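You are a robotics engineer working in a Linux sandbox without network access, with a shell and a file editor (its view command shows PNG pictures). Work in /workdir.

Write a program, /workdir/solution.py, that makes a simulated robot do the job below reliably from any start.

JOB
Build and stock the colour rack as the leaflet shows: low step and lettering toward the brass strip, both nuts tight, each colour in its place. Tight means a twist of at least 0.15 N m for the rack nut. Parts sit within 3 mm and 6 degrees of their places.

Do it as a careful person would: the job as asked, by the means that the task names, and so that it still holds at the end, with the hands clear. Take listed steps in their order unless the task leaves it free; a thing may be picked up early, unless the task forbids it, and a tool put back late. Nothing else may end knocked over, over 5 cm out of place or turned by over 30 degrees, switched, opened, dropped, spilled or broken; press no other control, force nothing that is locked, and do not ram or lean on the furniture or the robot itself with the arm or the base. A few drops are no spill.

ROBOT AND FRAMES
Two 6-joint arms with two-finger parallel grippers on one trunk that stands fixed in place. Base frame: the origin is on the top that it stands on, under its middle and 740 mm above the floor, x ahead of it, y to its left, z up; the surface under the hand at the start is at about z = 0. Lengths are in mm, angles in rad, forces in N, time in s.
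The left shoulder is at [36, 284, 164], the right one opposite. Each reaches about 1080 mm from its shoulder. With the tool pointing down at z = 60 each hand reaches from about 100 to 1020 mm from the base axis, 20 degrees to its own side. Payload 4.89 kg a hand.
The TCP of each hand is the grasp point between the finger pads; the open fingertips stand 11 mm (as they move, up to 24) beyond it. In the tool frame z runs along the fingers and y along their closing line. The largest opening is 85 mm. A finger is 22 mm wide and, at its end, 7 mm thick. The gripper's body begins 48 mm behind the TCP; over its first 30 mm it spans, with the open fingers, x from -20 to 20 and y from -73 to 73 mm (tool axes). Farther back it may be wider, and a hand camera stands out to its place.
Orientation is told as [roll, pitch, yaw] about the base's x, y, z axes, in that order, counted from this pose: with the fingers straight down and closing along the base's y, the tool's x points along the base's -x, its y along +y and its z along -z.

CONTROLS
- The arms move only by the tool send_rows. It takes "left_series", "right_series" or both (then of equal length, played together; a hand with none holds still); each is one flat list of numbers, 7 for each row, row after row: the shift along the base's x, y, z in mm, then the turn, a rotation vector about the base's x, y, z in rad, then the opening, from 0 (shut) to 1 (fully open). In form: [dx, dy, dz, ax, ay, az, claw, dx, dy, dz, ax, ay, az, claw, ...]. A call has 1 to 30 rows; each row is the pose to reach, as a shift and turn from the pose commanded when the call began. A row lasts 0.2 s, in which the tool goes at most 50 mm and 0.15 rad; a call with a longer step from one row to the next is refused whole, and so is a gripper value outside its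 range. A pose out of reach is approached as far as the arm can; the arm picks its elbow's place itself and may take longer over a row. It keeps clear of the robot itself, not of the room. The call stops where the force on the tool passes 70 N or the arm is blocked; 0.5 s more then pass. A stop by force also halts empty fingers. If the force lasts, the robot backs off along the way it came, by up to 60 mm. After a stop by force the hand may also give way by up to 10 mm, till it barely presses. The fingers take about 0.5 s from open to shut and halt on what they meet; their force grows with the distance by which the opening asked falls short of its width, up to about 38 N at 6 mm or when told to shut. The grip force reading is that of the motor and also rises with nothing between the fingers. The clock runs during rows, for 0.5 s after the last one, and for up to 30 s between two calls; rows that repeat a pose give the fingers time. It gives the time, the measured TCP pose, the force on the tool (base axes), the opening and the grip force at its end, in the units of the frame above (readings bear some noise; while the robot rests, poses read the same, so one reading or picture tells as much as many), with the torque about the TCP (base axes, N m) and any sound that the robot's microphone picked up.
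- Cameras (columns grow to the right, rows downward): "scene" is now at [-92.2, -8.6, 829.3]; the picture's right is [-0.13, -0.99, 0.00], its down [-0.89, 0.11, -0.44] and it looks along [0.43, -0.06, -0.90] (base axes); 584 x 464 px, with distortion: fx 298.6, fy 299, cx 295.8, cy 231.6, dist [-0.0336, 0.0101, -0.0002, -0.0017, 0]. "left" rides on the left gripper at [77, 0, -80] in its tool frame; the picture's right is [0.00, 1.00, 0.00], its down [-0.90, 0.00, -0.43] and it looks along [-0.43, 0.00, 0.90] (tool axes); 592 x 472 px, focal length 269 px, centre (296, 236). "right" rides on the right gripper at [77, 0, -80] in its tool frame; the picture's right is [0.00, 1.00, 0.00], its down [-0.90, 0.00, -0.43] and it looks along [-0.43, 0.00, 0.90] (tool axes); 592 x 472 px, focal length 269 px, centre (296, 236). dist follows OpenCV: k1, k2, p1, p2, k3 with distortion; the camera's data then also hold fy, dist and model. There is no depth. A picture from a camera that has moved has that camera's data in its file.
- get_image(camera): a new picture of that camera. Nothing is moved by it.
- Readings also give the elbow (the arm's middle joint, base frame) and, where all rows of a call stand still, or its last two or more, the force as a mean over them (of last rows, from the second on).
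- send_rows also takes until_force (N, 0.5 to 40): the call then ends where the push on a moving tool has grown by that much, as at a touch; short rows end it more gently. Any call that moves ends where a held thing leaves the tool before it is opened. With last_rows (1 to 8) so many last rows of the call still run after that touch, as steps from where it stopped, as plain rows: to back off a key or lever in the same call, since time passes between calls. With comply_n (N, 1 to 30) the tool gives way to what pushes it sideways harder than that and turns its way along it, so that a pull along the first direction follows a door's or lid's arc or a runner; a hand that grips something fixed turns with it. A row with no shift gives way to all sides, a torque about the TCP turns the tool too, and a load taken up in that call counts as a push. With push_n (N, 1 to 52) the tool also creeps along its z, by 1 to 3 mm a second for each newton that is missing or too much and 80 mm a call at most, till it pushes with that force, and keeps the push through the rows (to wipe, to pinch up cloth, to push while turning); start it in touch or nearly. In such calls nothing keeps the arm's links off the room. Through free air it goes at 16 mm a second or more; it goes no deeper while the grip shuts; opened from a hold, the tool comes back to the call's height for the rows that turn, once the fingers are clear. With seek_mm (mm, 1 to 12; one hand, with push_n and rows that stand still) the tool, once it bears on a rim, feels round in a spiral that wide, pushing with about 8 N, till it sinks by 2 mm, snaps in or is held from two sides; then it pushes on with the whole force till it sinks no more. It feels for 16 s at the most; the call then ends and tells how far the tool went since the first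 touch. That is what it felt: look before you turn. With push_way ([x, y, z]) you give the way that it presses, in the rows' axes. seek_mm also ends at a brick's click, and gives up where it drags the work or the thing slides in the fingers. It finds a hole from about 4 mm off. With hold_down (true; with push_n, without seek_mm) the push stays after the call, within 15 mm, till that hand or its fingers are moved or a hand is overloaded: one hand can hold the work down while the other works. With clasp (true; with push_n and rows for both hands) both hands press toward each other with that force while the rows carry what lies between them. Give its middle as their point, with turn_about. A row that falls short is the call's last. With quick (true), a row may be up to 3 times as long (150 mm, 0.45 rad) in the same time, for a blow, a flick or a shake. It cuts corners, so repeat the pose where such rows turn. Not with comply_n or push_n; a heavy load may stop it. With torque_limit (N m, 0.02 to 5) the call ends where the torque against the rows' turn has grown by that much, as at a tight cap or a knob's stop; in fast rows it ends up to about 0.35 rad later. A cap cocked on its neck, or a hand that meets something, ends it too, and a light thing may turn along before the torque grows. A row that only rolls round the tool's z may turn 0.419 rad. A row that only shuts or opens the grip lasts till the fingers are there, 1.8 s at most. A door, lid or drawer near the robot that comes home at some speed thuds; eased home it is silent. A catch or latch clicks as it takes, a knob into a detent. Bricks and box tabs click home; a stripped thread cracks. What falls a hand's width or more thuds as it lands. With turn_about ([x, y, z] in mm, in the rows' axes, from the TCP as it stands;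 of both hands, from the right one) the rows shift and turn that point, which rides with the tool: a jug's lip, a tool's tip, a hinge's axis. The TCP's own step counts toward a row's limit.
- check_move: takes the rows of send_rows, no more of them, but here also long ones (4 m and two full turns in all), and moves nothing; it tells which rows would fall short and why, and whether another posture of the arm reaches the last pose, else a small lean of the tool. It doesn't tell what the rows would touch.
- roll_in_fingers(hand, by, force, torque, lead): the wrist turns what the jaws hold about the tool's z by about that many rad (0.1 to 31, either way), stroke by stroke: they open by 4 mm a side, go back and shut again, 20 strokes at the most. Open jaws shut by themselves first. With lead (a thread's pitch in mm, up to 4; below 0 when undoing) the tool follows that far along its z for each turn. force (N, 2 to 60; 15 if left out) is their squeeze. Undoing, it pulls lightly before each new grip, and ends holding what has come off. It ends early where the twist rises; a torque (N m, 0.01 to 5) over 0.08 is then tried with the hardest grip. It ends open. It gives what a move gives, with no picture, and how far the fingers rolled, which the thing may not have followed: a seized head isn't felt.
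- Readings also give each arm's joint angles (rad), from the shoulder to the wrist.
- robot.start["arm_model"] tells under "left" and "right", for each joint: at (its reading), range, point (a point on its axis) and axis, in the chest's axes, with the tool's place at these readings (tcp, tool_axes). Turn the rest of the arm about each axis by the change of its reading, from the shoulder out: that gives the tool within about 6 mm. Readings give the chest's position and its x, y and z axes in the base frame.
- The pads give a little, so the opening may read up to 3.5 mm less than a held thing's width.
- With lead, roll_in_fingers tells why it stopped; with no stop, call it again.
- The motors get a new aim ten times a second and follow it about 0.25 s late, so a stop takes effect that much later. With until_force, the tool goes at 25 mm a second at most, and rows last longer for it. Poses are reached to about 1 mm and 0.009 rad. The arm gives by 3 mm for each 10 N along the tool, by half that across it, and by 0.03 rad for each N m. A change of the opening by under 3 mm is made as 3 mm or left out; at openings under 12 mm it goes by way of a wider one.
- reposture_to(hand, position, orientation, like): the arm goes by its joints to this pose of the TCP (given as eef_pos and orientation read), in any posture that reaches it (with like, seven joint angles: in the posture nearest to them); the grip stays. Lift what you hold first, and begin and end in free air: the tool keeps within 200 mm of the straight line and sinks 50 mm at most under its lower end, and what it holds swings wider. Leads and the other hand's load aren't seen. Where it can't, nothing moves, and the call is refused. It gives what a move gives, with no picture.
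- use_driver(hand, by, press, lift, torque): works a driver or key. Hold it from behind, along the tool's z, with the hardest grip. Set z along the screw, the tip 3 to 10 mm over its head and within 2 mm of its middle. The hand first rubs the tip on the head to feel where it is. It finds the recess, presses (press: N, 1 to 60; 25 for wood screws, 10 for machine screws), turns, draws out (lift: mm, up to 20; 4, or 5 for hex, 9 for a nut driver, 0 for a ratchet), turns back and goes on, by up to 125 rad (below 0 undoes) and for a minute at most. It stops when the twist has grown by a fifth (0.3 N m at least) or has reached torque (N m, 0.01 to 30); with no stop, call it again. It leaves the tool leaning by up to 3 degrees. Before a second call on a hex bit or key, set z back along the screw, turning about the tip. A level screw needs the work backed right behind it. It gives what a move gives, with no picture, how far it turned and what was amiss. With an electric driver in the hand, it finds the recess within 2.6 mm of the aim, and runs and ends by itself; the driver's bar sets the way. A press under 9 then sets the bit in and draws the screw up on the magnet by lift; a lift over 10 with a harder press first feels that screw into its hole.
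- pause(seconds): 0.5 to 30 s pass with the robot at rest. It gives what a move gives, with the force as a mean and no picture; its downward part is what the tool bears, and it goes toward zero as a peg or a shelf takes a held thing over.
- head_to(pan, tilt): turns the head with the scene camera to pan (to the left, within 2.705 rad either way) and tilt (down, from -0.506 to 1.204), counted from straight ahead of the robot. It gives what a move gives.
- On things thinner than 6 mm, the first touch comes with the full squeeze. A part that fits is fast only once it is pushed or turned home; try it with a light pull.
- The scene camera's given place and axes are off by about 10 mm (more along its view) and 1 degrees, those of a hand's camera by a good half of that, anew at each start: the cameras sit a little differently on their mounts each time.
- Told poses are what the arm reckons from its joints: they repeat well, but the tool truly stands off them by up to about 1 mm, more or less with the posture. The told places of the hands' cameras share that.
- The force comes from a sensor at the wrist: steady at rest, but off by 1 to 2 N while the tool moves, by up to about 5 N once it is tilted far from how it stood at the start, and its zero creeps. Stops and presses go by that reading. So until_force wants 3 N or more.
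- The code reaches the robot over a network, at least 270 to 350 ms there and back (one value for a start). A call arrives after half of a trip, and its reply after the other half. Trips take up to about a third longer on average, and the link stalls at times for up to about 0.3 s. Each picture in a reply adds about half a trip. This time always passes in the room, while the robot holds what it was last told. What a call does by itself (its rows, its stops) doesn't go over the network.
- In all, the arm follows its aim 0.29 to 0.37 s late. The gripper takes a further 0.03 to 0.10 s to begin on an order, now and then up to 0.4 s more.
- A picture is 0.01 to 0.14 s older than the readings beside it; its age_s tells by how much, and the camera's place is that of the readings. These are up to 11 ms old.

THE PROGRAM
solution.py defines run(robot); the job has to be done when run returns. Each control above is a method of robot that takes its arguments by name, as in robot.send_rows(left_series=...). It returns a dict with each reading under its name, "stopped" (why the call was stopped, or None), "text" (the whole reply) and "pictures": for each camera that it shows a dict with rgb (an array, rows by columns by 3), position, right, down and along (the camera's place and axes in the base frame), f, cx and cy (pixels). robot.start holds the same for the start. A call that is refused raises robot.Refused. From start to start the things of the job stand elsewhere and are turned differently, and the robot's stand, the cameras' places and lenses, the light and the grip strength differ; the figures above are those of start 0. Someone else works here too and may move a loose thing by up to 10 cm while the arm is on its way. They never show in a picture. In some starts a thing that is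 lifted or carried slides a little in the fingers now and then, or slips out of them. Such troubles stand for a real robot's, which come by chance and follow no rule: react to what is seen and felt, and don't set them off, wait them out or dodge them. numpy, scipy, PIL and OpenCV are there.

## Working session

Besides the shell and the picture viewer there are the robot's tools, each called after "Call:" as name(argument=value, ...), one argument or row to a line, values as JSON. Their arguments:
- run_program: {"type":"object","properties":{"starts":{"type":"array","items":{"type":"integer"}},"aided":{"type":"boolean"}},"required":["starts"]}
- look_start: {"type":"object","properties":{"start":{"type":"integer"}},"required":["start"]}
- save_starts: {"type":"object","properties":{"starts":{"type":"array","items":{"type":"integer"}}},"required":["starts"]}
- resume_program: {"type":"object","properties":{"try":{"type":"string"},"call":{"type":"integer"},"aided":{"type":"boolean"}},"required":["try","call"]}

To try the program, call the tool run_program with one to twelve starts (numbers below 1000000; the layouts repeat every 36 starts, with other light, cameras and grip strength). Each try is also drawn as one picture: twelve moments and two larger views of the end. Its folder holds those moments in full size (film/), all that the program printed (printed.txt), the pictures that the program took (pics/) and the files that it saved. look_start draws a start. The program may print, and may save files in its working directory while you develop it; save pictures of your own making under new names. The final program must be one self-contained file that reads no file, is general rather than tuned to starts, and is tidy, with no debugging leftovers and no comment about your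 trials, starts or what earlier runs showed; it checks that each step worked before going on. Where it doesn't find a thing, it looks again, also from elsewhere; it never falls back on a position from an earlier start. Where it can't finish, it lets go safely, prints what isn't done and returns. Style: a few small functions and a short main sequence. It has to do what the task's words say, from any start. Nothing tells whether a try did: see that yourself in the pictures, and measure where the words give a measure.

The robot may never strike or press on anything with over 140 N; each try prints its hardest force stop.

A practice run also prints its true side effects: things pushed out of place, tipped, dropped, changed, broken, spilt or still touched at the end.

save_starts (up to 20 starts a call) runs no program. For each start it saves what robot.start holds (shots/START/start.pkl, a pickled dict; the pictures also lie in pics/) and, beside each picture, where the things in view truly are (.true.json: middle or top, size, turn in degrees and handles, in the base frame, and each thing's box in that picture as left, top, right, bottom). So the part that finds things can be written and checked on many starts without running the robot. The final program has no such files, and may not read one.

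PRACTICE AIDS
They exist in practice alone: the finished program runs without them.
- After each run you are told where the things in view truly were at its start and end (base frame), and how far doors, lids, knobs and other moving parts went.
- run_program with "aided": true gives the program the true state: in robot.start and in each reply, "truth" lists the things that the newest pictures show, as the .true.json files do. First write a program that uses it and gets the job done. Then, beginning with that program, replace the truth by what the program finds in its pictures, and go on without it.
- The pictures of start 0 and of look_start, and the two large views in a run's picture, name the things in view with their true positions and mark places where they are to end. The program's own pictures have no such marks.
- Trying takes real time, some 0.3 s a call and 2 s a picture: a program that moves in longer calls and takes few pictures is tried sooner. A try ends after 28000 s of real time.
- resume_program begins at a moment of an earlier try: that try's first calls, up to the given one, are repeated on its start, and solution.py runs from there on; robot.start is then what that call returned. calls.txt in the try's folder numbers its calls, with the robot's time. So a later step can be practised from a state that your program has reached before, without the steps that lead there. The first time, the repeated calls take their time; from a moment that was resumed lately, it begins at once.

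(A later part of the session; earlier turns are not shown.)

```bash
cd /workdir && cat src/40_world.py src/50_arm.py
```

```text
# ---------------------------------------------------------------- what stands where

TABLE, TABLE_SPAN = frame(300, -150), (350, 690)
HANGING = [frame(320, 0, 290, pitch=QUARTER, yaw=yaw) for yaw in (-QUARTER, QUARTER)]   # a shelf between the arms


def face_forward(views, pose):
    """The board's pose with the lettering on its -y face, as the view that sees a face best tells it."""
    def squareness(view):
        eye = apply(inv(pose), view.camera[:3, 3]) - (0, 0, 114)
        return view.shows(apply(pose, [(0, 0, 114)])) * abs(eye[1]) / (eye @ eye)

    view = max(views, key=squareness)
    side = np.sign(apply(inv(pose), view.camera[:3, 3])[1])
    strips = (apply(pose, skin([((-90, 90), (2 * side, 2 * side), zs)], 2.)) for zs in ((109, 119), (75, 85)))
    band, plain = (sample(view.cue('light'), view.project(strip)[None]) for strip in strips)
    lettered = np.nanpercentile(band, 85) > 1.4 * np.nanpercentile(plain, 85)
    return pose if lettered == (side < 0) else pose @ frame(yaw=np.pi)


def seam(view, pose, top):
    """How clearly a view shows a dark line round a container where its lid would end."""
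    x, y, _ = apply(inv(pose), view.camera[:3, 3])
    angles, heights = np.meshgrid(np.arctan2(y, x) + np.linspace(-.7, .7, 21), top - np.arange(4.5, 12.5, .25))
    spots = apply(pose, np.stack([15 * np.cos(angles), 15 * np.sin(angles), heights], -1))
    shade = np.log(sample(view.cue('light'), view.project(spots)) + .05)
    dips = np.minimum(shade[:-10], shade[10:]) - shade[5:-5]
    return np.median(np.nan_to_num(dips), 1).max() * (np.hypot(x, y) > 30)


def lid_up(views, part):
    """A container's pose with its z toward the lid. One that stands is taken to be upright unless it clearly is
    not."""
    def evidence(pose):
        return (1 + .6 * pose[2, 2]) * sum(seam(view, pose, part.kind.top) for view in views) + .015 * pose[2, 2]

    return max(part.pose, part.pose @ frame(z=part.kind.top, pitch=np.pi), key=evidence)


@dataclass(eq=False)
class Part:
    kind: Kind
    place: np.ndarray = None    # its pose in the finished rack
    supports: Sequence = ()     # the parts that it then rests on
    pose: np.ndarray = None     # where it was last seen
    home: np.ndarray = None     # where it last stood on the table or in its stand
    installed: bool = False
    knocked: bool = False       # whether it has moved by itself and needs a closer look
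    attempts: int = 0           # how often a hand has come for it
    tried: list = field(default_factory=list)   # the grasps on it that have been taken or found out of reach
    misses: list = field(default_factory=list)  # where it seemed to be and could not be gripped

    @property
    def middle(self):
        return apply(self.pose, self.kind.middle)

    @property
    def points(self):
        return apply(self.pose, self.kind.points)

    @property
    def standing(self):
        return tilt(self.pose) < .1 and abs(self.pose[2, 3] - self.kind.rest) < 2

    def seen_in(self, views):
        """The four nearest of the views that have the part in their picture."""
        middle = self.middle[None]
        return sorted((view for view in views if view.shows(middle)), key=lambda view: view.distance(middle))[:4]

    @property
    def doubt(self):
        """How often it could not be gripped where it now seems to be."""
        return sum(np.linalg.norm(self.middle - miss) < 25 for miss in self.misses)

    def note(self, pose):
        self.pose = pose
        if self.standing:
            self.home = pose

    def swap(self, other):
        """Change roles with a loose part of the same kind."""
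        self.pose, other.pose = other.pose, self.pose
        self.home, other.home = other.home, self.home
        self.tried, other.tried = other.tried, self.tried

    def settle(self):
        """Make the pose lie exactly flat, and on a floor, where it nearly does."""
        middle, axes, size = self.middle, self.pose[:3, :3], self.kind.size
        if self.kind.round:
            axes = axes @ frame(yaw=np.arctan2(axes[2, 1], axes[2, 0]))[:3, :3]
        k = abs(axes[2]).argmax()
        slopes = np.delete(abs(axes[2]), k)
        if slopes @ np.delete(size, k) < min(6, size.max() / 6) and (self.kind.round or slopes.max() * size[k] < 6):
            axes = Rotation.from_rotvec(np.cross(axes[:, k] * np.sign(axes[2, k]), UP)).as_matrix() @ axes
            floors = self.kind.rest + self.kind.middle[2], *np.add(FLOORS, size[k] / 2)
            middle[2] = next((z for z in floors if abs(z - middle[2]) < 2.5), middle[2])
        self.pose = posed(axes, middle) @ frame(*-self.kind.middle)


class World:
    """The parts, in the leaflet's order, and the fixed things round them."""

    def __init__(self):
        self.plinth = Part(PLINTH, np.eye(4), installed=True)
        self.sides = [Part(SIDE, frame(4, y, 2), [self.plinth]) for y in (SIDE_Y, -SIDE_Y)]
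        self.shelves = [Part(SHELF, frame(x, 0, z, yaw=np.pi / 2), self.sides) for x, z in STEPS]
        self.nuts = [Part(NUT, frame(STEPS[2][0], side.place[1, 3], 105), [side]) for side in self.sides]
        self.board = Part(BOARD, frame(74.6, 0, 75, yaw=-np.pi / 2), self.sides)
        self.stock = []
        self.backdrop = np.zeros((0, 3))
        self.spots = []     # places on the table from which parts have been taken

    @property
    def parts(self):
        return self.sides[::-1] + self.shelves + self.nuts + [self.board] + self.stock

    @property
    def known(self):
        return [part for part in [self.plinth] + self.parts if part.pose is not None]

    @property
    def rack(self):
        return [part for part in self.known if part.installed]

    @property
    def solids(self):
        """Each part, or None for a stand, with its pose and its boxes."""
        stands = [(None, part.home, part.kind.stand) for part in self.parts if part.home is not None]
        return [(part, part.pose, part.kind.boxes) for part in self.known] + [stand for stand in stands if stand[2]]

    def clashes(self, part):
        """Whether the core of a part lies in another thing."""
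        core = part.middle + .4 * (part.points - part.middle) + 3 * UP
        return any(clearance(boxes, pose, core) < .5 for other, pose, boxes in self.solids
                   if other not in (part, *part.supports))

    def obstacles(self, *but):
        parts = [part.points for part in self.known if part not in but]
        stands = [apply(part.home, part.kind.stand_points) for part in self.parts if part.home is not None]
        return np.vstack([self.backdrop] + parts + stands)

    def target(self, part):
        """The pose in which a part sits on its supports as they now stand."""
        nominal = self.plinth.pose @ part.place
        contacts = np.array([part.place[:3, 3]] * len(part.supports))
        if len(contacts) == 2:
            contacts[:, 1] = SIDE_Y, -SIDE_Y
        shifts = np.array([apply(inv(self.plinth.pose) @ support.pose @ inv(support.place), point) - point
                           for support, point in zip(part.supports, contacts)])
        turn = (shifts[-1, 0] - shifts[0, 0]) / (2 * SIDE_Y)
        return frame(*self.plinth.pose[:3, :2] @ shifts.mean(0)[:2]) @ nominal @ frame(yaw=turn)

    def sits(self, part, loose=0.):
        """Whether a part is in its place, or at most `loose` above it."""
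        error = inv(self.target(part)) @ part.pose
        x, y, z = apply(error, part.kind.middle) - part.kind.middle
        turn = min(abs(wrap(heading(error) - same)) for same in part.kind.symmetry) * (not part.kind.round)
        return np.linalg.norm((x, y, z - np.clip(z, 0, loose))) < 3 and max(tilt(error), turn) < .1

    @property
    def splay(self):
        """How much farther apart the sides' studs stand than the notches of the board."""
        return gap(*map(self.target, self.nuts)) - 2 * SIDE_Y

    def free(self, part, poses):
        """Those of some poses at which a part would have room."""
        points = self.obstacles(part, *part.supports)
        return [pose for pose in poses if clearance(part.kind.boxes, pose, points) > 12]

    def shape(self, parts, about):
        """The edges of several parts in one frame, without those that other parts hide."""
        poses = {part: inv(about) @ part.pose for part in parts}
        screens = [(part, inv(pose) @ about, boxes) for part, pose, boxes in self.solids if gap(pose, about) < 350]

        def edges(eye):
            groups = []
            for part in parts:
                own = moved_edges(part.kind.shape(apply(inv(poses[part]), eye)), poses[part])
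                points = np.vstack([group[1] for group in own])
                hidden = np.zeros(len(points), bool)
                for other, into, boxes in screens:
                    for box in boxes if other is not part else ():
                        hidden |= hidden_by(box, apply(into, eye), apply(into, points))
                shown = np.split(~hidden, np.cumsum([len(group[1]) for group in own]))
                groups += [only(group, keep) for group, keep in zip(own, shown) if keep.any()]
            return groups
        return edges

    def fit(self, views, parts, slack, about=None, reaches=(6, 3, 2)):
        """Move parts as one until their edges match the pictures. Gives the share of edges that then agree."""
        about = parts[0].pose if about is None else about
        shape = self.shape(parts, about)
        fitted = refine(views, shape, about, slack, reaches)
        for part in parts:
            part.pose = fitted @ inv(about) @ part.pose
        return agreement(views, shape, fitted)

    def fit_rack(self, views, least, guess=None):
        """Fit the rack as it stands so far, if that share of its edges then agrees. Gives whether it did."""
        before = self.plinth.pose
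        shape = self.shape([part for part in self.rack if not part.kind.round], before)
        fitted = refine(views, shape, before if guess is None else guess, (3, 3, 1, 0, 0, .02))
        if agreement(views, shape, fitted) < least:
            return False
        for part in self.rack:
            part.pose = fitted @ inv(before) @ part.pose
        return True

    def find_rack(self, views):
        """Fit the rack where it was, or else search round there. Gives whether it was found."""
        if self.fit_rack(views, .5):
            return True
        guesses = Map(views, self.plinth.pose, (130, 130)).search(PLINTH.probes, PLINTH.turns, 3)
        return any(self.fit_rack(views, .6, guess) for guess, _ in guesses)

    def fit_level(self, views, part, reaches=(6, 3, 2)):
        """Fit a loose part whose height and attitude are known."""
        turn = 0 if part.kind.round and tilt(part.pose) < .1 else .1
        return self.fit(views, [part], (5, 5, 0, 0, 0, turn), frame(*part.middle), reaches)

    def fit_loose(self, views, part, reaches=(8, 4, 2)):
        """Fit a loose part that may stand or lie in any way."""
        if part.standing:
            slack = (5, 5, 0, .03 * (part.kind is BOARD), 0, .1 * (not part.kind.round))
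            return self.fit(views, [part], slack, reaches=(6, 4, 2))
        slack = (5, 5, 5, .2, .2, .2 * (not part.kind.round))
        self.fit(views, [part], slack, part.pose @ frame(*part.kind.middle), reaches)
        part.settle()
        return self.fit_level(views, part, (2,))

    def fit_twins(self, views, part):
        """Fit a loose part as it is thought to lie and in each way that looks nearly the same, and keep the best."""
        found = []
        for part.pose in [part.pose] + [part.pose @ twin for twin in part.kind.twins]:
            found.append((self.fit_loose(views, part, (6, 3, 2)), part.pose))
        part.note(max(found, key=lambda item: item[0])[1])

    def fit_held(self, views, part, hand):
        """Fit a part between the fingers: near where it was gripped and, failing that, as if it had slid."""
        gripped = inv(hand) @ part.pose
        slack = (1, .3, 1, 0, 0, 0) if part.kind.round else (3, .3 * (part.kind is SHELF), 3, 0, .03, 0)
        found = [(self.fit(views, [part], slack, hand, (4, 2) if part.kind.round else (10, 5, 2, 2)), part.pose)]
        doubt = .3 if part.kind.round else .15
        for x, z, pitch in product((-5, 0, 5), (0, -6, -12), (-.15, 0, .15)) if found[0][0] < .6 else ():
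            part.pose = hand @ frame(x, 0, z, pitch=pitch) @ gripped
            found.append((self.fit(views, [part], (4, 0, 4, 0, .1, 0), hand, (8, 4, 2)) - doubt, part.pose))
        agree, part.pose = max(found, key=lambda item: item[0])
        return agree

    def find(self, views, part, around=TABLE, span=TABLE_SPAN, least=.05, fallen=False):
        """Search pictures for a part, anywhere but where the others are. Gives whether it was found."""
        kind, last, found = part.kind, (part.pose, part.home), []
        chart, guesses = Map(views, frame(*around[:2, 3], kind.rest), span, 4.), []
        for turns in np.array_split(kind.turns, 2 if kind is SIDE else 1):
            guesses += chart.search(kind.probes, turns, 8)
        for probes, rolls in ((kind.probes, kind.rolls), (kind.underside, (np.pi,))) if fallen else ():
            guesses += Scatter(views, kind, probes, rolls).search(around, span) if probes else []
        for pose, score in guesses + [(self.target(part), .4)] * fallen:
            part.home = last[1]
            part.note(pose)
            if score > .1 and (near := part.seen_in(views)) and not self.clashes(part):
                agree = self.fit_loose(near, part)
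                if score * agree > least and (part.standing or agree > .55) and not self.clashes(part):
                    found.append((score * agree ** 2 * .5 ** part.doubt, part.pose))
        part.pose, part.home = last
        if found:
            _, pose = max(found, key=lambda item: item[0])
            part.note(face_forward(views, pose) if kind is BOARD else pose)
        return bool(found)

    def review(self, views, but=None):
        """Look again for the loose parts and the stock that the views should show and do not."""
        for part in (part for part in self.known if part is not but and (part in self.stock or not part.installed)):
            last, near = part.pose, [view for view in part.seen_in(views) if view.distance(part.middle) < 520]
            agree = self.fit_level(near, part, (3, 2)) if len(near) > 1 else 1
            part.pose = last
            if agree < .45 and self.find(views, part, frame(*part.middle), (140, 140), .3, fallen=True):
                part.installed = part.installed and self.sits(part)
                part.knocked = not part.installed

    def read_leaflet(self, views):
        """Find the leaflet behind the plinth and read from its plan which colour goes where."""
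        probes = [('ink', DISCS.reshape(-1, 3), DISCS.reshape(-1, 3) + (0, way * 9.55, 0)) for way in (-1, 1)]
        (rough, _), = Map(views, self.plinth.pose @ frame(160), (70, 150), 2.).search(probes, np.arange(-.3, .31, .1))
        fitted = (refine(views, plan_edges, rough @ frame(x, 19.1 * columns), (3, 3, 0, 0, 0, .1), (4, 2))
                  for x, columns in product((-5, 0, 5), (-1, 0, 1)))
        leaflet = max(fitted, key=lambda pose: agreement(views, plan_edges, pose))
        if agreement(views, plan_edges, leaflet) < .93:
            return False
        self.backdrop = apply(leaflet, skin(BACKDROP, 14.))
        for shelf, kinds, discs in reversed(list(zip(self.shelves, ROWS, DISCS))):
            spots = apply(leaflet, discs[:, None] + apply(LEAN, ring(4.2, 0, 12)))
            rgb = np.nanmedian(np.hstack([sample(view.rgb, view.project(spots)) for view in views]), 1)
            fits = np.array([likeness(rgb[None], colour)[0] for colour in kinds])
            for kind, column in zip(kinds.values(), linear_sum_assignment(-fits)[1]):
                self.stock.append(Part(kind, shelf.place @ frame(POCKETS[column], 0, 5, yaw=-np.pi / 2), [shelf]))
        return True


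# ---------------------------------------------------------------- moving

WRIST_HEIGHT, WRIST_OFFSET, SHOULDER_HEIGHT, UPPER_ARM, FOREARM = 242., 134., 163., 425., 392.
MAST = skin([((-45, 48), (-45, 45), (0, 90)), ((-110, 88), (-35, 35), (80, 135)), ((-110, 25), (-25, 25), (135, 700))],
            10.)
FOOT = np.vstack([ring(76, z, 36) for z in range(0, 240, 15)])
TUBE = np.vstack([ring(1, z) for z in np.linspace(0, 1, 30)] + [ring(radius, 1) for radius in (.2, .45, .7)])
SHOULDER = apply(frame(z=SHOULDER_HEIGHT, roll=-QUARTER), TUBE * (63, 63, 205))


class Arm:
    """One arm with its hand and camera. `pose` is where the hand is, `aim` where it was last told to be."""

    def __init__(self, robot, name):
        self.robot, self.name, self.side = robot, name, 1 if name == 'left' else -1
        self.base = np.add(robot.start['arm_model'][name]['point'][0], robot.start['chest position'])[:2]
        self.mount_error, self.frame_error, self.bias = np.eye(4), np.eye(4), np.zeros(3)
        self.reply, self.claw = robot.start, 1.
        self.aim = self.pose
        self.load = self.hold = None    # the part that it holds, and how
        self.grip = self.source = None  # that part's pose in the hand's frame, and where it was taken from
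        self.trail = []                 # the poses of its ways through free air
        self.wrist_boxes = [((-45, 45), sorted((-40 * self.side, 170 * self.side)), (-42, 200))]
        self.wrist_points = skin(self.wrist_boxes, 15.)

    @property
    def pose(self):
        position = self.reply[self.name + '_eef_pos'] + self.bias
        return self.frame_error @ frame(*position, *self.reply[self.name + '_orientation'])

    @property
    def opening(self):
        return self.reply[self.name + '_opening']

    @property
    def gripping(self):
        """Whether the fingers stand as far apart as their hold needs."""
        return -min(4, .6 * self.hold.width) < self.opening - self.hold.width < 3

    @property
    def parking(self):
        return self.from_polar(self.side * 2.5, 380, 560, 0, 0, self.side * 2.)

    @property
    def parked(self):
        return gap(self.aim, self.parking) < 20

    def shift_frame(self, shift):
        self.frame_error, self.aim = shift @ self.frame_error, shift @ self.aim

    def look(self):
        view = View(self.robot.get_image(camera=self.name)['pictures'][self.name], self)
        offset = view.hand[:3, 3] - self.pose[:3, 3]
        self.bias += inv(self.frame_error)[:3, :3] @ offset
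        self.aim = frame(*offset) @ self.aim
        return view

    def series(self, poses):
        rows, turn = [], np.zeros(3)
        for pose in poses:
            short = Rotation.from_matrix(pose[:3, :3] @ self.aim[:3, :3].T).as_rotvec()
            turn = min((short, short - 2 * np.pi * unit(short)), key=lambda way: np.linalg.norm(way - turn))
            rows += [*(pose[:3, 3] - self.aim[:3, 3]), *turn, self.claw]
        return {self.name + '_series': [float(value) for value in rows]}

    def can(self, *legs):
        """Whether the arm gets through these lists of poses without meeting the robot."""
        poses = [pose for leg in legs for pose in leg[::-(len(leg) * len(legs) // 28 + 1)][::-1]]
        try:
            return 'every row is in reach' in self.robot.check_move(**self.series(poses))['text']
        except self.robot.Refused:
            return False

    def send(self, poses, **options):
        """Run through closely spaced poses. Gives the reason if the robot stopped early."""
        for first in range(0, len(poses), 30):
            part = poses[first:first + 30]
            try:
                self.reply = self.robot.send_rows(**self.series(part), **options)
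            except self.robot.Refused as refusal:
                raise Trouble(f'a move was refused: {refusal}')
            error = coords(inv(part[-1]) @ self.pose)
            on_course = abs(error[:3]).max() < 1.5 and abs(error[3:]).max() < .015 and not self.reply['stopped']
            self.aim = part[-1] @ frame(*error / 2) if on_course else self.pose
            if self.reply['stopped']:
                return self.reply['stopped']

    def follow(self, poses, **options):
        """Run through poses in free air."""
        stopped = self.send(poses + poses[-1:], **options)
        if stopped or np.linalg.norm(self.pose[:3, 3] - poses[-1][:3, 3]) > 5:
            raise Trouble(f'the {self.name} hand did not arrive: {stopped or "out of reach"}')

    def go(self, goal, stride=42., **options):
        self.follow(line(self.aim, goal, stride), **options)

    def press(self, depth):
        """Aim that much deeper than where the hand is held up."""
        goal = raised(self.aim, -depth)
        if not self.send([goal] * 2) and np.linalg.norm((self.pose - goal)[:3, 3]) < depth + 6:
            self.aim = goal

    def set_opening(self, width):
        self.claw = float(np.clip(width / 85, 0, 1))
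        self.press(0)

    def roll(self, angle, torque, lead):
        """Screw down what stands between the fingers. Gives whether it took the torque."""
        self.reply = self.robot.roll_in_fingers(hand=self.name, by=angle, force=60, torque=float(torque), lead=lead)
        self.aim = self.pose
        return 'torque asked for' in (self.reply['stopped'] or '')

    def polar(self, pose):
        """The wrist's bearing, distance and height from the arm's foot, then the hand's roll, pitch and yaw, the
        yaw counted so that it lies within the last joint's range."""
        x, y, z = apply(pose, (0, 0, WRIST_HEIGHT)) - np.r_[self.base, 0]
        bearing, distance, (roll, pitch, yaw) = np.arctan2(y, x), np.hypot(x, y), coords(pose)[3:]
        facing = self.facing(bearing, distance)
        return np.array([bearing, distance, z, roll, pitch, facing + wrap(yaw - facing)])

    def facing(self, bearing, distance):
        """The way that the shoulder turns the arm."""
        return bearing + self.side * np.arcsin(min(1, WRIST_OFFSET / distance))

    def from_polar(self, bearing, distance, z, roll, pitch, yaw):
        x, y = self.base + distance * np.array([np.cos(bearing), np.sin(bearing)])
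        return frame(x, y, z, roll, pitch, yaw) @ frame(z=-WRIST_HEIGHT)

    def wrist(self, pose):
        """A level frame at the forearm's end while the hand is at a pose."""
        facing = frame(yaw=self.facing(*self.polar(pose)[:2]))
        return frame(*apply(pose, WRIST_HEIGHT * UP) + 100 * unit(np.cross(pose[:3, 2], facing[:3, 1]))) @ facing

    def links(self, pose):
        """Points on the shoulder and upper arm, and on the forearm and wrist, while the hand is at a pose."""
        wrist = self.wrist(pose)
        turret = frame(*self.base, yaw=heading(wrist))
        out, _, up = apply(inv(turret), wrist[:3, 3]) - (0, 0, SHOULDER_HEIGHT)
        reach = np.clip(np.hypot(out, up), UPPER_ARM - FOREARM + 1, UPPER_ARM + FOREARM - 1)
        lean = np.arctan2(out, up) - np.arccos((UPPER_ARM ** 2 + reach ** 2 - FOREARM ** 2) / (2 * UPPER_ARM * reach))
        upper = turret @ frame(0, -138 * self.side, SHOULDER_HEIGHT, pitch=lean)
        bend = np.arccos((reach ** 2 - UPPER_ARM ** 2 - FOREARM ** 2) / (2 * UPPER_ARM * FOREARM))
        lower = upper @ frame(0, 131 * self.side, UPPER_ARM, pitch=bend)
        return (np.vstack([apply(turret, SHOULDER * (1, -self.side, 1)), apply(upper, TUBE * (58, 58, UPPER_ARM))]),
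                np.vstack([apply(lower, TUBE * (48, 48, FOREARM)), apply(wrist, self.wrist_points)]))

    def stretch(self, pose):
        """How nearly straight the arm is at a pose: 0 or less with a well bent elbow, 1 close to its full reach."""
        x, y, z = self.wrist(pose)[:3, 3] - (*self.base, SHOULDER_HEIGHT)
        return (np.sqrt(max(0, x * x + y * y + z * z - WRIST_OFFSET ** 2)) - 630) / 170

    def strain(self, pose):
        """How awkward a pose is for the arm, from 0 (easy) on; over 1 it is out of reach."""
        bearing, distance, *_, yaw = self.polar(pose)
        _, y, z = self.wrist(pose)[:3, 3]
        return max(0, (330 - distance) / 125, self.stretch(pose), abs(yaw - self.facing(bearing, distance)) - 2,
                   (170 - z) / 75, -self.side * y / 600)

    def ascent(self, pose, height):
        """Poses from one straight up to a height, drawn in toward the foot where the arm is too short for that."""
        inward, limit = frame(*4 * unit(self.base - pose[:2, 3])), max(.95, self.stretch(pose))
        top = raised(pose, height - pose[2, 3])
        poses = [pose] + line(pose, top, 42. if self.stretch(top) < limit else 30.)
        for k in range(1, len(poses)):
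            while self.stretch(poses[k]) > limit + .01:
                poses[k] = inward @ poses[k]
        return poses

    def arc(self, start, goal, stride=42.):
        """Poses from one to another, nearly straight but keeping away from the arm's own foot."""
        a, b = self.polar(start), self.polar(goal)
        ends = [end[1] * np.exp(1j * end[0]) for end in (a, b)]
        for count in range(int(max(abs(b[YAW] - a[YAW]) / .14, gap(start, goal) / stride)) + 1, 300):
            steps = np.linspace(a, b, count + 1)
            steps[:, 1] = np.maximum(abs(np.linspace(*ends, count + 1)), min(a[1], b[1], 380))
            poses = [self.from_polar(*step) for step in steps]
            if all(np.linalg.norm(q[:3, 3] - p[:3, 3]) <= stride and np.trace(p[:3, :3].T @ q[:3, :3]) > 2.982
                   for p, q in zip(poses, poses[1:])):
                return poses[1:]

    def detours(self, start, goal):
        """Ways between two poses: the direct one first, then some that turn the hand farther from the foot."""
        yield self.arc(start, goal)
        a, b = self.polar(start), self.polar(goal)
        for distance in (450, 560):
            stops = [start] + [self.from_polar(end[0], distance, *end[2:]) for end in (a, b) if end[1] < distance]
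            if len(stops) > 1:
                yield [pose for p, q in zip(stops, stops[1:] + [goal]) for pose in self.arc(p, q)]


def sight(target, yaw, tilt, distance):
    """The hand's pose from which its camera sees a point in the free part of its picture, along a ray that
    heads toward yaw and is tilted from the vertical."""
    ray = frame(*target, pitch=-tilt, yaw=yaw)
    return ray @ frame(z=distance, pitch=.16) @ frame(*-MOUNT[:3, 3])
```

```bash
cd /workdir && cat src/30_vision.py; cat dev/trace.py
```

```text
# ---------------------------------------------------------------- seeing

MOUNT = np.array([[0, .90345, .4287, -76.9], [1, 0, 0, 0], [0, .4287, -.90345, 80.1], [0, 0, 0, 1]])
SHADES = {'dark': (-.3, -.5, -.2), 'light': (.3, .5, .2), 'ink': (-.1, -.5, -.4), 'black': (-.3, -.5, -.2),
          'silver': (-1.7, .3, 2.2), 'rose': (.6, -1.5, .9), 'mauve': (1.5, -4, 2.5)}


def weights(colour):
    """The mix of red, green and blue that sets a colour off from grey."""
    if colour in SHADES:
        return np.float32(SHADES[colour])
    rgb = np.array(colorsys.hsv_to_rgb(COLOURS[colour][0] / 360, COLOURS[colour][1], 1))
    return np.float32(unit(rgb - rgb.mean()) * 1.5)


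def likeness(rgb, colour):
    """How much each pixel looks like a colour, from 0 to 1."""
    hue, saturation, value = cv2.split(cv2.cvtColor(np.float32(rgb), cv2.COLOR_RGB2HSV))
    if colour == 'black':
        return np.clip((.55 - value) / .25, 0, 1) * (saturation < .3)
    wanted, strength = COLOURS[colour]
    off = ((hue - wanted + 180) % 360 - 180) / (9 + 2 / strength)
    return np.exp(-off ** 2) * np.interp(saturation / strength, (.3, .75, 1.4, 2.2), (0, 1, 1, 0)).astype(np.float32)


class View:
    """A picture from a hand's camera, with the camera's corrected pose."""

    def __init__(self, picture, arm):
        self.arm, self.opening = arm, arm.opening
        axes = np.column_stack([picture[key] for key in ('right', 'down', 'along')])
        self.told = posed(Rotation.from_matrix(axes).as_matrix(), picture['position'])
        self.focal, self.centre = picture['f'], np.array([picture['cx'], picture['cy']]) - .5
        self.rgb = np.asarray(picture['rgb'], np.float32)
        self.hidden = np.zeros(self.rgb.shape[:2], np.uint8)
        pixels = self.rgb[:270:3, ::3].reshape(-1, 3)
        self.rgb /= np.median(pixels[np.ptp(pixels, axis=1) < .25 * pixels.max(1)], axis=0) + 1

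    @property
    def hand(self):
        return self.arm.frame_error @ self.told @ inv(MOUNT)

    @property
    def camera(self):
        return self.arm.frame_error @ self.told @ self.arm.mount_error

    def project(self, points, camera=None):
        local = apply(inv(self.camera if camera is None else camera), points)
        return local[..., :2] / np.maximum(local[..., 2:], 1) * self.focal + self.centre

    def shows(self, points):
        return (sample(np.float32(self.hidden), self.project(points)[None]) == 0).all()

    def distance(self, points):
        return np.linalg.norm(points - self.camera[:3, 3])

    def hide(self, points):
        """Leave out the part of the picture that a convex body covers."""
        hull = cv2.convexHull(np.clip(self.project(points), -3000, 3000).round().astype(np.int32))
        cv2.fillConvexPoly(self.hidden, hull, 1)
        cv2.polylines(self.hidden, [hull], True, 1, 3)

    def hide_hand(self, other=None):
        """Leave out the fingers of the hand that took the picture, or of the other arm."""
        pose, opening = (other.pose, other.opening) if other else (self.hand, self.opening)
        for box in hand_boxes(opening)[:-2]:
            self.hide(apply(pose, corners(box)))
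        return self

    def cue(self, colour, strict=False):
        """One number for each pixel, higher on things of that colour; NaN where the picture is hidden."""
        if strict and colour in COLOURS:
            image = likeness(cv2.blur(self.rgb, (3, 3)), colour)
        else:
            image = self.rgb @ weights(colour) * (4 if strict else 1)
        image[self.hidden > 0] = np.nan
        return image


def sample(image, pixels):
    return cv2.remap(image, np.float32(pixels), None, cv2.INTER_LINEAR, borderValue=(np.nan,) * 4)


class Map:
    """What several views show on level planes round a pose."""

    def __init__(self, views, around, span, step=3.):
        self.views, self.around, self.step, self.rays = views, around, step, {}
        self.axes = [np.arange(-half, half + 1, step) for half in span]

    def layer(self, images, z):
        """The images as they fall on the plane at height z, the nearer views counting more."""
        grid = np.stack(np.meshgrid(*self.axes, z, indexing='ij'), -1)[:, :, 0]
        total = count = 0
        for view, image in zip(self.views, images):
            to_camera = inv(view.camera) @ self.around
            x, y, depth = cv2.split(cv2.transform(np.float32(grid), to_camera[:3]))
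            scale = np.float32(view.focal) / np.maximum(depth, 1)
            values = sample(image, cv2.merge([x * scale, y * scale]) + np.float32(view.centre))
            weight = np.isfinite(values) / (x * x + y * y + depth * depth)
            total, count = total + cv2.patchNaNs(values, 0) * weight, count + weight
        return np.float32(total / np.where(count > 1e-6, count, np.nan))

    def search(self, probes, turns=(0.,), count=1):
        """The poses at which a part's probes show best, each with a score of up to 1. A probe is a colour, points
        that should have it, and as many points nearby that should not."""
        margin = int(max(np.linalg.norm(outer[:, :2], axis=1).max() for _, _, outer in probes) / self.step) + 3
        rows, columns = map(len, self.axes)
        layers = {}
        for colour in {probe[0] for probe in probes}:
            images = [view.cue(colour, strict=True) for view in self.views]
            for z in {z for probe in probes if probe[0] == colour for z in np.vstack(probe[1:])[:, 2].round()}:
                layers[colour, z] = np.pad(self.layer(images, z), margin, constant_values=np.nan)

        def window(colour, point):
            i, j = (point[:2] / self.step).round().astype(int) + margin
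            return layers[colour, point[2].round()][i:i + rows, j:j + columns]

        best, best_turn = np.full((rows, columns), -1.), np.zeros((rows, columns))
        for turn in turns:
            score = sum(np.clip(cv2.patchNaNs(window(colour, a) - window(colour, b), 0), -1, 1)
                        for colour, *pairs in probes for a, b in zip(*apply(frame(yaw=turn), pairs)))
            score /= sum(len(probe[1]) for probe in probes)
            best_turn[score > best] = turn
            best = np.maximum(best, score)
        found = []
        for _ in range(count):
            i, j = np.unravel_index(best.argmax(), best.shape)
            x, y = self.axes[0][i], self.axes[1][j]
            found.append((self.around @ frame(x, y, yaw=best_turn[i, j]), best[i, j]))
            best[np.hypot(*np.meshgrid(self.axes[0] - x, self.axes[1] - y, indexing='ij')) < 28] = -1
        return found


class Scatter:
    """A search for a part in any attitude: random poses, of which the best are varied round after round."""

    def __init__(self, views, kind, probes, rolls):
        self.views, self.kind, self.probes, self.rolls = views, kind, probes, rolls
        self.random = np.random.default_rng(0)
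        self.images = {colour: [view.cue(colour, strict=True) for view in views]
                       for colour in {probe[0] for probe in probes}}

    def score(self, turns, middles):
        """How well the part's probes show at each pose, up to 1."""
        total = 0
        for colour, *pairs in self.probes:
            pairs = [(points - self.kind.middle) @ turns.transpose(0, 2, 1) + middles[:, None] for points in pairs]
            for view, image in zip(self.views, self.images[colour]):
                inner, outer = (sample(image, view.project(points)) for points in pairs)
                total += np.nan_to_num(np.clip(inner - outer, -1, 1)).sum(1)
        return total / len(self.views) / sum(len(probe[1]) for probe in self.probes)

    def throw(self, around, span, count=20000, keep=150):
        """The best of many poses in which the part rests on the table or at a height of the rack."""
        turns = Rotation.from_euler('xz', np.column_stack([self.random.choice(self.rolls, count),
                                                           self.random.uniform(0, 2 * np.pi, count)])).as_matrix()
        heights = self.random.choice((0, 0, *FLOORS), count) + abs(turns[:, 2]) @ self.kind.size / 2
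        middles = np.column_stack([around[:2, 3] + self.random.uniform(-1, 1, (count, 2)) * span, heights])
        best = np.argsort(-self.score(turns, middles))[:keep]
        return turns[best], middles[best]

    def search(self, around, span, count=10):
        throws = [self.throw(around, span) for _ in range(int(np.prod(span) / 2e4) + 1)]
        turns, middles = map(np.concatenate, zip(*throws))
        scores, hull = self.score(turns, middles), self.kind.middle - self.kind.points[::7]
        for reach in np.geomspace(12, 1, 60):
            spins = self.random.normal(0, 1.5 * reach / self.kind.size.max(), middles.shape)
            shifts = self.random.normal(0, reach / 2, middles.shape)
            new = Rotation.from_rotvec(spins).as_matrix() @ turns, middles + shifts
            better = ((fresh := self.score(*new)) > scores) & (new[1][:, 2] - (new[0][:, 2] @ hull.T).max(1) > -3)
            turns[better], middles[better], scores[better] = new[0][better], new[1][better], fresh[better]
        found = []
        while len(found) < count and scores.max() > 0:
            best = scores.argmax()
            pose = posed(turns[best], middles[best])
            found.append((pose @ frame(*-self.kind.middle), scores[best]))
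            scores[(np.linalg.norm(middles - middles[best], axis=1) < 12) & (turns[:, :, 2] @ pose[:3, 2] > .85)] = 0
        return found


def match(view, shape, pose, reach):
    """For the shape's edge points in view: each point, the pixel at which an edge crosses its normal, that normal,
    and whether the edge is distinct."""
    offsets = np.arange(-reach - 1.5, reach + 1.6, .5)
    groups = shape(apply(inv(pose), view.camera[:3, 3]))
    images = {colour: view.cue(colour) for colour in {group[0] for group in groups}}
    parts = [[np.zeros((0, 3)), np.zeros((0, 2)), np.zeros((0, 2)), np.zeros(0, bool)]]
    for colour, points, along, out in groups:
        pixels = view.project(apply(pose, points))
        tangents = unit(view.project(apply(pose, points + along)) - pixels)
        normals = tangents[:, ::-1] * [1, -1]
        normals *= np.sign(((view.project(apply(pose, points + out)) - pixels) * normals).sum(1))[:, None]
        lines = pixels[:, None] + offsets[:, None] * normals[:, None]
        profile = np.mean([sample(images[colour], lines + k * tangents[:, None]) for k in (-1, 0, 1)], 0)
        shown = np.isfinite(profile).all(1)
        profile = np.nan_to_num(profile)
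        fall = profile[:, :-4] + profile[:, 1:-3] - profile[:, 3:-1] - profile[:, 4:]
        peak = 1 + (fall * (1 - .3 * (offsets[2:-2] / reach) ** 2))[:, 1:-1].argmax(1)
        before, best, after = [fall[np.arange(len(fall)), peak + k] for k in (-1, 0, 1)]
        fine = np.clip(.5 * (after - before) / np.maximum(2 * best - before - after, 1e-6), -1, 1)
        hits = pixels + (offsets[2:-2][peak] + .5 * fine)[:, None] * normals
        parts.append([values[shown] for values in (points, hits, normals, best > .07)])
    return [np.concatenate(column) for column in zip(*parts)]


def misfit(view, matched, pose, camera=None):
    points, hits, normals, distinct = matched
    return ((view.project(apply(pose, points), camera) - hits) * normals).sum(1) * distinct


def agreement(views, shape, pose):
    """The share of a shape's edges in view that the pictures show where the pose puts them."""
    matches = [match(view, shape, pose, 2) for view in views]
    agree = np.concatenate([(abs(misfit(view, matched, pose)) < 1) & matched[3]
                            for view, matched in zip(views, matches)])
    return agree.sum() / max(len(agree), 16)


def refine(views, shape, pose, slack=(5, 5, 0, 0, 0, .1), reaches=(6, 3, 2)):
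    """Fit a shape's edges to pictures; slack is how far the pose may be off in each of its own six coordinates."""
    free = np.flatnonzero(slack)
    scale, step = np.eye(6)[:, free] * np.array(slack)[free], np.zeros(len(free))

    def moved(values):
        return pose @ frame(*scale @ values)

    def errors(values, matches, usual):
        off = np.concatenate([misfit(view, matched, moved(values)) for view, matched in zip(views, matches)])
        return np.r_[np.sign(off) * usual * np.sqrt(np.log1p((off / usual) ** 2)), values]

    for reach in reaches:
        matches = [match(view, shape, moved(step), reach) for view in views]
        step = least_squares(errors, step, max_nfev=15, args=(matches, .2 * reach)).x
    return moved(step)


def spot_plinth(view, around, span, turn):
    """The plinth's pose as one view shows it, with a camera that may sit well off its told place."""
    found = [Map([view], raised(around, z), span).search(PLINTH.probes, np.arange(-turn, turn, .03))[0]
             for z in range(-28, 29, 7)]
    return refine([view], plinth_edges, max(found, key=lambda item: item[1])[0], (5, 5, 5, .03, .03, .1))


def calibrate(arm, views, plinth):
    """Find how the camera truly sits on the hand from views of the plinth and the open fingers. Gives the
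    plinth's pose."""
    sightings = [(view, plinth_edges, spot_plinth(view, plinth, (140, 170), .09)) for view in views]
    start, plinth = arm.mount_error, frame(*plinth[:2, 3], yaw=coords(plinth)[YAW])
    scale, values = np.array([8, 8, 8, .012, .012, .012, 20, 20, 1, .1]), np.zeros(10)

    def unpack(values):
        full = values * scale
        return start @ frame(*full[:6]), plinth @ frame(*full[6:9], yaw=full[9])

    def errors(values):
        mount, pose = unpack(values)
        return np.concatenate([misfit(view, matched, pose if shape is plinth_edges else view.hand,
                                      arm.frame_error @ view.told @ mount)
                               for (view, shape, _), matched in zip(sightings, matches)] + [.5 * values])

    for loss, reach in ('soft_l1', 2), ('soft_l1', 5), ('cauchy', 2), ('cauchy', 2):
        matches = [match(*sighting, reach) for sighting in sightings]
        values = least_squares(errors, values, loss=loss, f_scale=.4).x
        arm.mount_error, pose = unpack(values)
        sightings = [(view, plinth_edges, pose) for view in views] + [(view, finger_edges, view.hand) for view in views]
    return pose




# ======== dev tracing (not part of the solution)
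import functools, pickle, sys, os, time as _time
np.set_printoptions(precision=2, suppress=True, linewidth=200)
_S = {'n': 0, 'clock': 0}
def _log(*a): print('[%d %.0fs]' % (_S['n'], _S['clock']), *a, flush=True)
class _Robot:
    def __init__(s, r): s._r = r; s.start = r.start; s.Refused = r.Refused
    def __getattr__(s, name):
        def call(**k):
            _S['n'] += 1
            rep = getattr(s._r, name)(**k); _S['clock'] = rep.get('clock', _S['clock'])
            if rep.get('truth') and name == 'get_image': _S.setdefault('truth', {}).update({(t['name'], i): (_S['n'], t['centre'], t['yaw'], t['tilt']) for t in rep['truth'] for i in [[u for u in rep['truth'] if u['name'] == t['name']].index(t)]}); pickle.dump(rep['truth'], open('truth%04d.pkl' % _S['n'], 'wb'))
            opts = {a: b for a, b in k.items() if 'series' not in a}
            if name == 'check_move':
                if 'every row is in reach' not in rep['text']: _log('   no:', rep['text'][:110].replace('\n', ' '))
            elif name != 'get_image':
                t = rep['text']; extra = [x for x in rep if x not in s.start and x not in ('stopped', 'text', 'pictures') and not x.startswith(('left_', 'right_')) and 'joints allow' not in x and 'stopped in' not in x]
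                h = k.get('hand') or ('left' if 'left_series' in k else 'right')
                if rep['stopped'] or 'seek_mm' in k or name != 'send_rows' or extra:
                    _log('  ', name, opts, 'z %.1f' % rep[h + '_eef_pos'][2], 'F', rep[h + '_wrist_force'], 'open', rep[h + '_opening'], (rep['stopped'] or '')[:90 if 'until_force' in k else 400], {x: rep[x] for x in extra},
                         ' | '.join(l for l in t.split('\n') if not l.startswith(('left_', 'right_', 'clock', 'chest', 'head')) and 'joints allow' not in l)[:500] if name != 'send_rows' or 'seek_mm' in k else '')
            return rep
        return call
def _wrap(cls, name, before=None, after=None):
    f = getattr(cls, name)
    if isinstance(cls.__dict__[name], staticmethod): f = (lambda h: lambda self, *a, **k: h(*a, **k))(f)
    @functools.wraps(f)
    def g(self, *a, **k):
        m = before(self, *a, **k) if before else None
        try: r = f(self, *a, **k)
        except Trouble as t:
            if not hasattr(t, 'told'): t.told = 1; _log('!!', name, t)
            raise
        if after: after(self, m, r, *a, **k)
        return r
    setattr(cls, name, g)
def _fit_after(w, before, r, views, parts, slack, about=None, reaches=None):
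    caller = sys._getframe(2).f_code.co_name
    up = [sys._getframe(k).f_code.co_name for k in (3, 4, 5)]
    if 'review' in up and 'find' not in up and r < .6: _log('   review', parts[0].kind.name, '%.2f' % r)
    if 'find' in up or 'review' in up or caller == 'fit_held' and reaches == (8, 4, 2): return
    A = before if about is None or caller == 'fit_rack' else about; d = coords(inv(A) @ parts[0].pose @ inv(before) @ A)
    _log('   fit', caller, parts[0].kind.name, views[0].arm.name, 'agree %.2f' % r, d[:3], (d[3:] * 1000).round())
    ref = parts[0].pose; im = _draw(views[0], w.shape(parts, ref), ref)
    cv2.imwrite('f%04d_%s_%s.jpg' % (_S['n'], caller, parts[0].kind.name.split()[-1]), im, [1, 88])
def _draw(view, shape, pose):
    im = np.clip(view.rgb * 150, 0, 255).astype(np.uint8)[:, :, ::-1].copy()
    im = cv2.resize(im, None, fx=2, fy=2, interpolation=cv2.INTER_CUBIC)
    m = match(view, shape, pose, 2); px = view.project(apply(pose, m[0])); e = misfit(view, m, pose)
    for p, ok, er in zip(px, m[3], e):
        cv2.circle(im, tuple(np.round(((p + .5) * 2 - .5) * 16).astype(int)), 22, (0, 255, 0) if ok and abs(er) < 1 else (0, 0, 255), -1, cv2.LINE_AA, 4)
    return im[::-1, ::-1]
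_wrap(World, 'fit', lambda w, views, parts, *a, **k: parts[0].pose, _fit_after)
def _rack_after(w, before, r, views, least, guess=None):
    shape = w.shape([p for p in w.rack if not p.kind.round], w.plinth.pose); d = coords(inv(before) @ w.plinth.pose)
    _log('   fit rack', r, views[0].arm.name, 'agree %.2f' % agreement(views, shape, w.plinth.pose), d[:3], (d[3:] * 1000).round())
    cv2.imwrite('f%04d_rack.jpg' % _S['n'], _draw(views[0], shape, w.plinth.pose), [1, 88])
_wrap(World, 'fit_rack', lambda w, *a: w.plinth.pose, _rack_after)
_wrap(World, 'find', None, lambda w, m, r, views, part, *a, **k: (not r or a or k) and _log('find', part.kind.name, r, part.pose is not None and (part.middle, 'tilt %.2f' % tilt(part.pose))))
_wrap(World, 'fit_held', lambda w, views, part, hand: part.pose, lambda w, m, r, views, part, hand: (r < .6 or np.abs(part.pose - m).max() > 2.5) and _log(' HELD %.2f' % r, coords(inv(hand) @ part.pose @ inv(m) @ hand)))
_wrap(Job, 'survey', None, lambda j, m, r: _log('survey', *['%s(%d,%d)' % (p.kind.name.split()[0], *p.pose[:2, 3]) for p in j.world.known]))
def _save(j, part):
    w = j.world; i = w.parts.index(part); _log('==== part', i, part.kind.name)
    st = {'fixed': w.backdrop, 'poses': [(p.kind.name, p.place, p.pose, p.installed) for p in [w.plinth] + w.parts], 'homes': [p.home for p in w.parts], 'n': _S['n'], 'spots': w.spots,
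          'arms': [{k: getattr(a, k) for k in ('mount_error', 'frame_error', 'bias', 'claw', 'aim')} for a in j.arms]}
    pickle.dump(st, open('state%02d.pkl' % i, 'wb'))
_wrap(Job, 'install', _save)
_wrap(Job, 'plan', None, lambda j, m, r, part: _log(' plan', r[0].name, 'hand', coords(part.pose @ r[0].hold.pose), 'w', r[0].hold.width, 'goal', coords(r[1] @ r[0].hold.pose)))
_wrap(Job, 'pick', None, lambda j, m, r, arm, *a: _log(' picked, opening', arm.opening, 'F', arm.reply[arm.name + '_wrist_force']))
_lower = Job.lower
def _low(arm, goal, *a):
    _S['goal'] = goal; n = _S['n']; r = _lower(arm, goal, *a); _log(' lower:', r, 'calls', _S['n'] - n, arm.pose[:3, 3] - goal[:3, 3], 'F', arm.reply[arm.name + '_wrist_force']); return r
Job.lower = staticmethod(_low)
_wrap(Job, 'inspect', None, lambda j, m, r, arm, part: _log(' seated', coords(inv(j.world.plinth.pose @ part.place) @ part.pose) * [1, 1, 1, 100, 100, 100]))
def _sent(arm, m, r, poses, **k):
    e = arm.pose[:3, 3] - poses[-1][:3, 3]
    if 'push_n' in k or k.get('until_force') == 4 and 'goal' in _S and arm.pose[2, 3] - _S['goal'][2, 3] > 3 + 4 * (arm.hold.width == 22.6): _log('   RUB' if 'push_n' in k else '   CATCH', arm.pose[:3, 3] - _S['goal'][:3, 3], 'F', arm.reply[arm.name + '_wrist_force'], 'M', arm.reply[arm.name + '_moment'])
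    if not r and np.linalg.norm(e) > 3 and not k: _log('   off course', arm.name, e, 'F', arm.reply[arm.name + '_wrist_force'], 'bias', arm.bias)
_wrap(Arm, 'send', None, _sent)
_wrap(Arm, 'look', lambda a: a.bias.copy(), lambda a, m, r: np.linalg.norm(a.bias - m) > 1 and _log('   bias jump', a.name, a.bias - m))
for _n in ('insert', 'look_for', 'measure', 'travel', 'lift', 'let_go', 'put', 'tighten', 'release', 'hand_over'): _wrap(Job, _n)
_real_print = print
_OUT = open('log.txt', 'w')
def _log(*a): _real_print('[%d %.0fs]' % (_S['n'], _S['clock']), *a, file=_OUT, flush=True)
_run = run
RESUME = LAST = None
DROPS = {}   # part index -> share of the way at which the fingers open
_take = Job.take
def _dropping(arm, way):
    j = _S['job']; i = j.world.parts.index(arm.load) if arm.load else None
    if i not in DROPS: return _take(arm, way)
    share = DROPS.pop(i)
    if share == 9: share = np.random.default_rng([i, int(j.world.spots[0][0, 3] if 0 else _S.setdefault('seed', j.world.plinth.pose[0, 3] * 100))]).uniform() ** 2
    cut = min(int(share * len(way)) + 1, len(way)); way = way + way[-1:] * 3
    if cut > 24: arm.send(way[:cut - 24]); way = way[cut - 24:]; cut = 24
    rows = arm.series(way[:cut + 2]); key = arm.name + '_series'
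    for k in (cut - 1, cut, cut + 1): rows[key][7 * k + 6] = (arm.hold.width + 14) / 85
    arm.reply = j.robot.send_rows(**rows); arm.aim = arm.pose; arm.claw = (arm.hold.width + 14) / 85
    _log('DROP', arm.load.kind.name, (way[cut - 1] @ arm.grip)[:3, 3]); raise Trouble('dropped on purpose')
Job.take = staticmethod(_dropping)
_lift = Job.lift
def _lifting(j, arm, part):
    i = j.world.parts.index(part)
    if DROPS.get(i) == 9 and np.random.default_rng([i, 7, int(_S.setdefault('seed', j.world.plinth.pose[0, 3] * 100))]).uniform() < .25 or DROPS.get(i, 0) < 0:
        DROPS[i] = 0; return _dropping(arm, line(arm.aim, raised(arm.aim, 31), 10.)[-1:])
    return _lift(j, arm, part)
Job.lift = _lifting
_wrap(Job, '__init__', lambda j, robot: _S.update(job=j))
def _looked(j, m, r, part):
    T = [t for k, t in _S.get('truth', {}).items() if part.kind.name.split()[0] in k[0] and part.kind.name.split()[-1] in k[0]]
    T = min(T, key=lambda t: np.linalg.norm(part.middle - t[1]), default=None)
    _log(' LOOKED', part.kind.name, part.middle, 'tilt %.0f' % np.degrees(tilt(part.pose)), 'truth', T)
_wrap(Job, 'look_for', None, _looked)
def run(robot):
    robot = _Robot(robot)
    if RESUME:
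        st = pickle.loads(RESUME); _S['n'] = st['n']
        def survey(j):
            w = j.world; w.backdrop = st['fixed'][st['fixed'][:, 0] > 100]; kinds = {k.name: (k, s) for r, s in zip(ROWS, w.shelves) for k in r.values()}
            w.stock = [Part(kinds[n][0], pl, [kinds[n][1]]) for n, pl, _, _ in st['poses'][9:]]
            for p, (n, pl, pose, inst) in zip([w.plinth] + w.parts, st['poses']): p.pose, p.installed = pose, inst
            for a, d in zip(j.arms, st['arms']): a.__dict__.update(d); a.aim = d.get('aim', a.pose)
            for i in st.get('knocked', []): w.parts[i].knocked = True
            for p, h in zip(w.parts, st.get('homes', [])): p.home = h
            w.spots = st.get('spots', [level(p.home) for p in w.parts if p.installed and not p.kind.stand])
        Job.survey = survey
    inst = Job.install
    def install(j, part):
        if part.installed: return True
        if LAST is not None and j.world.parts.index(part) > LAST: raise Trouble('dev stop')
        return inst(j, part)
    Job.install = install
    _run(robot)
```

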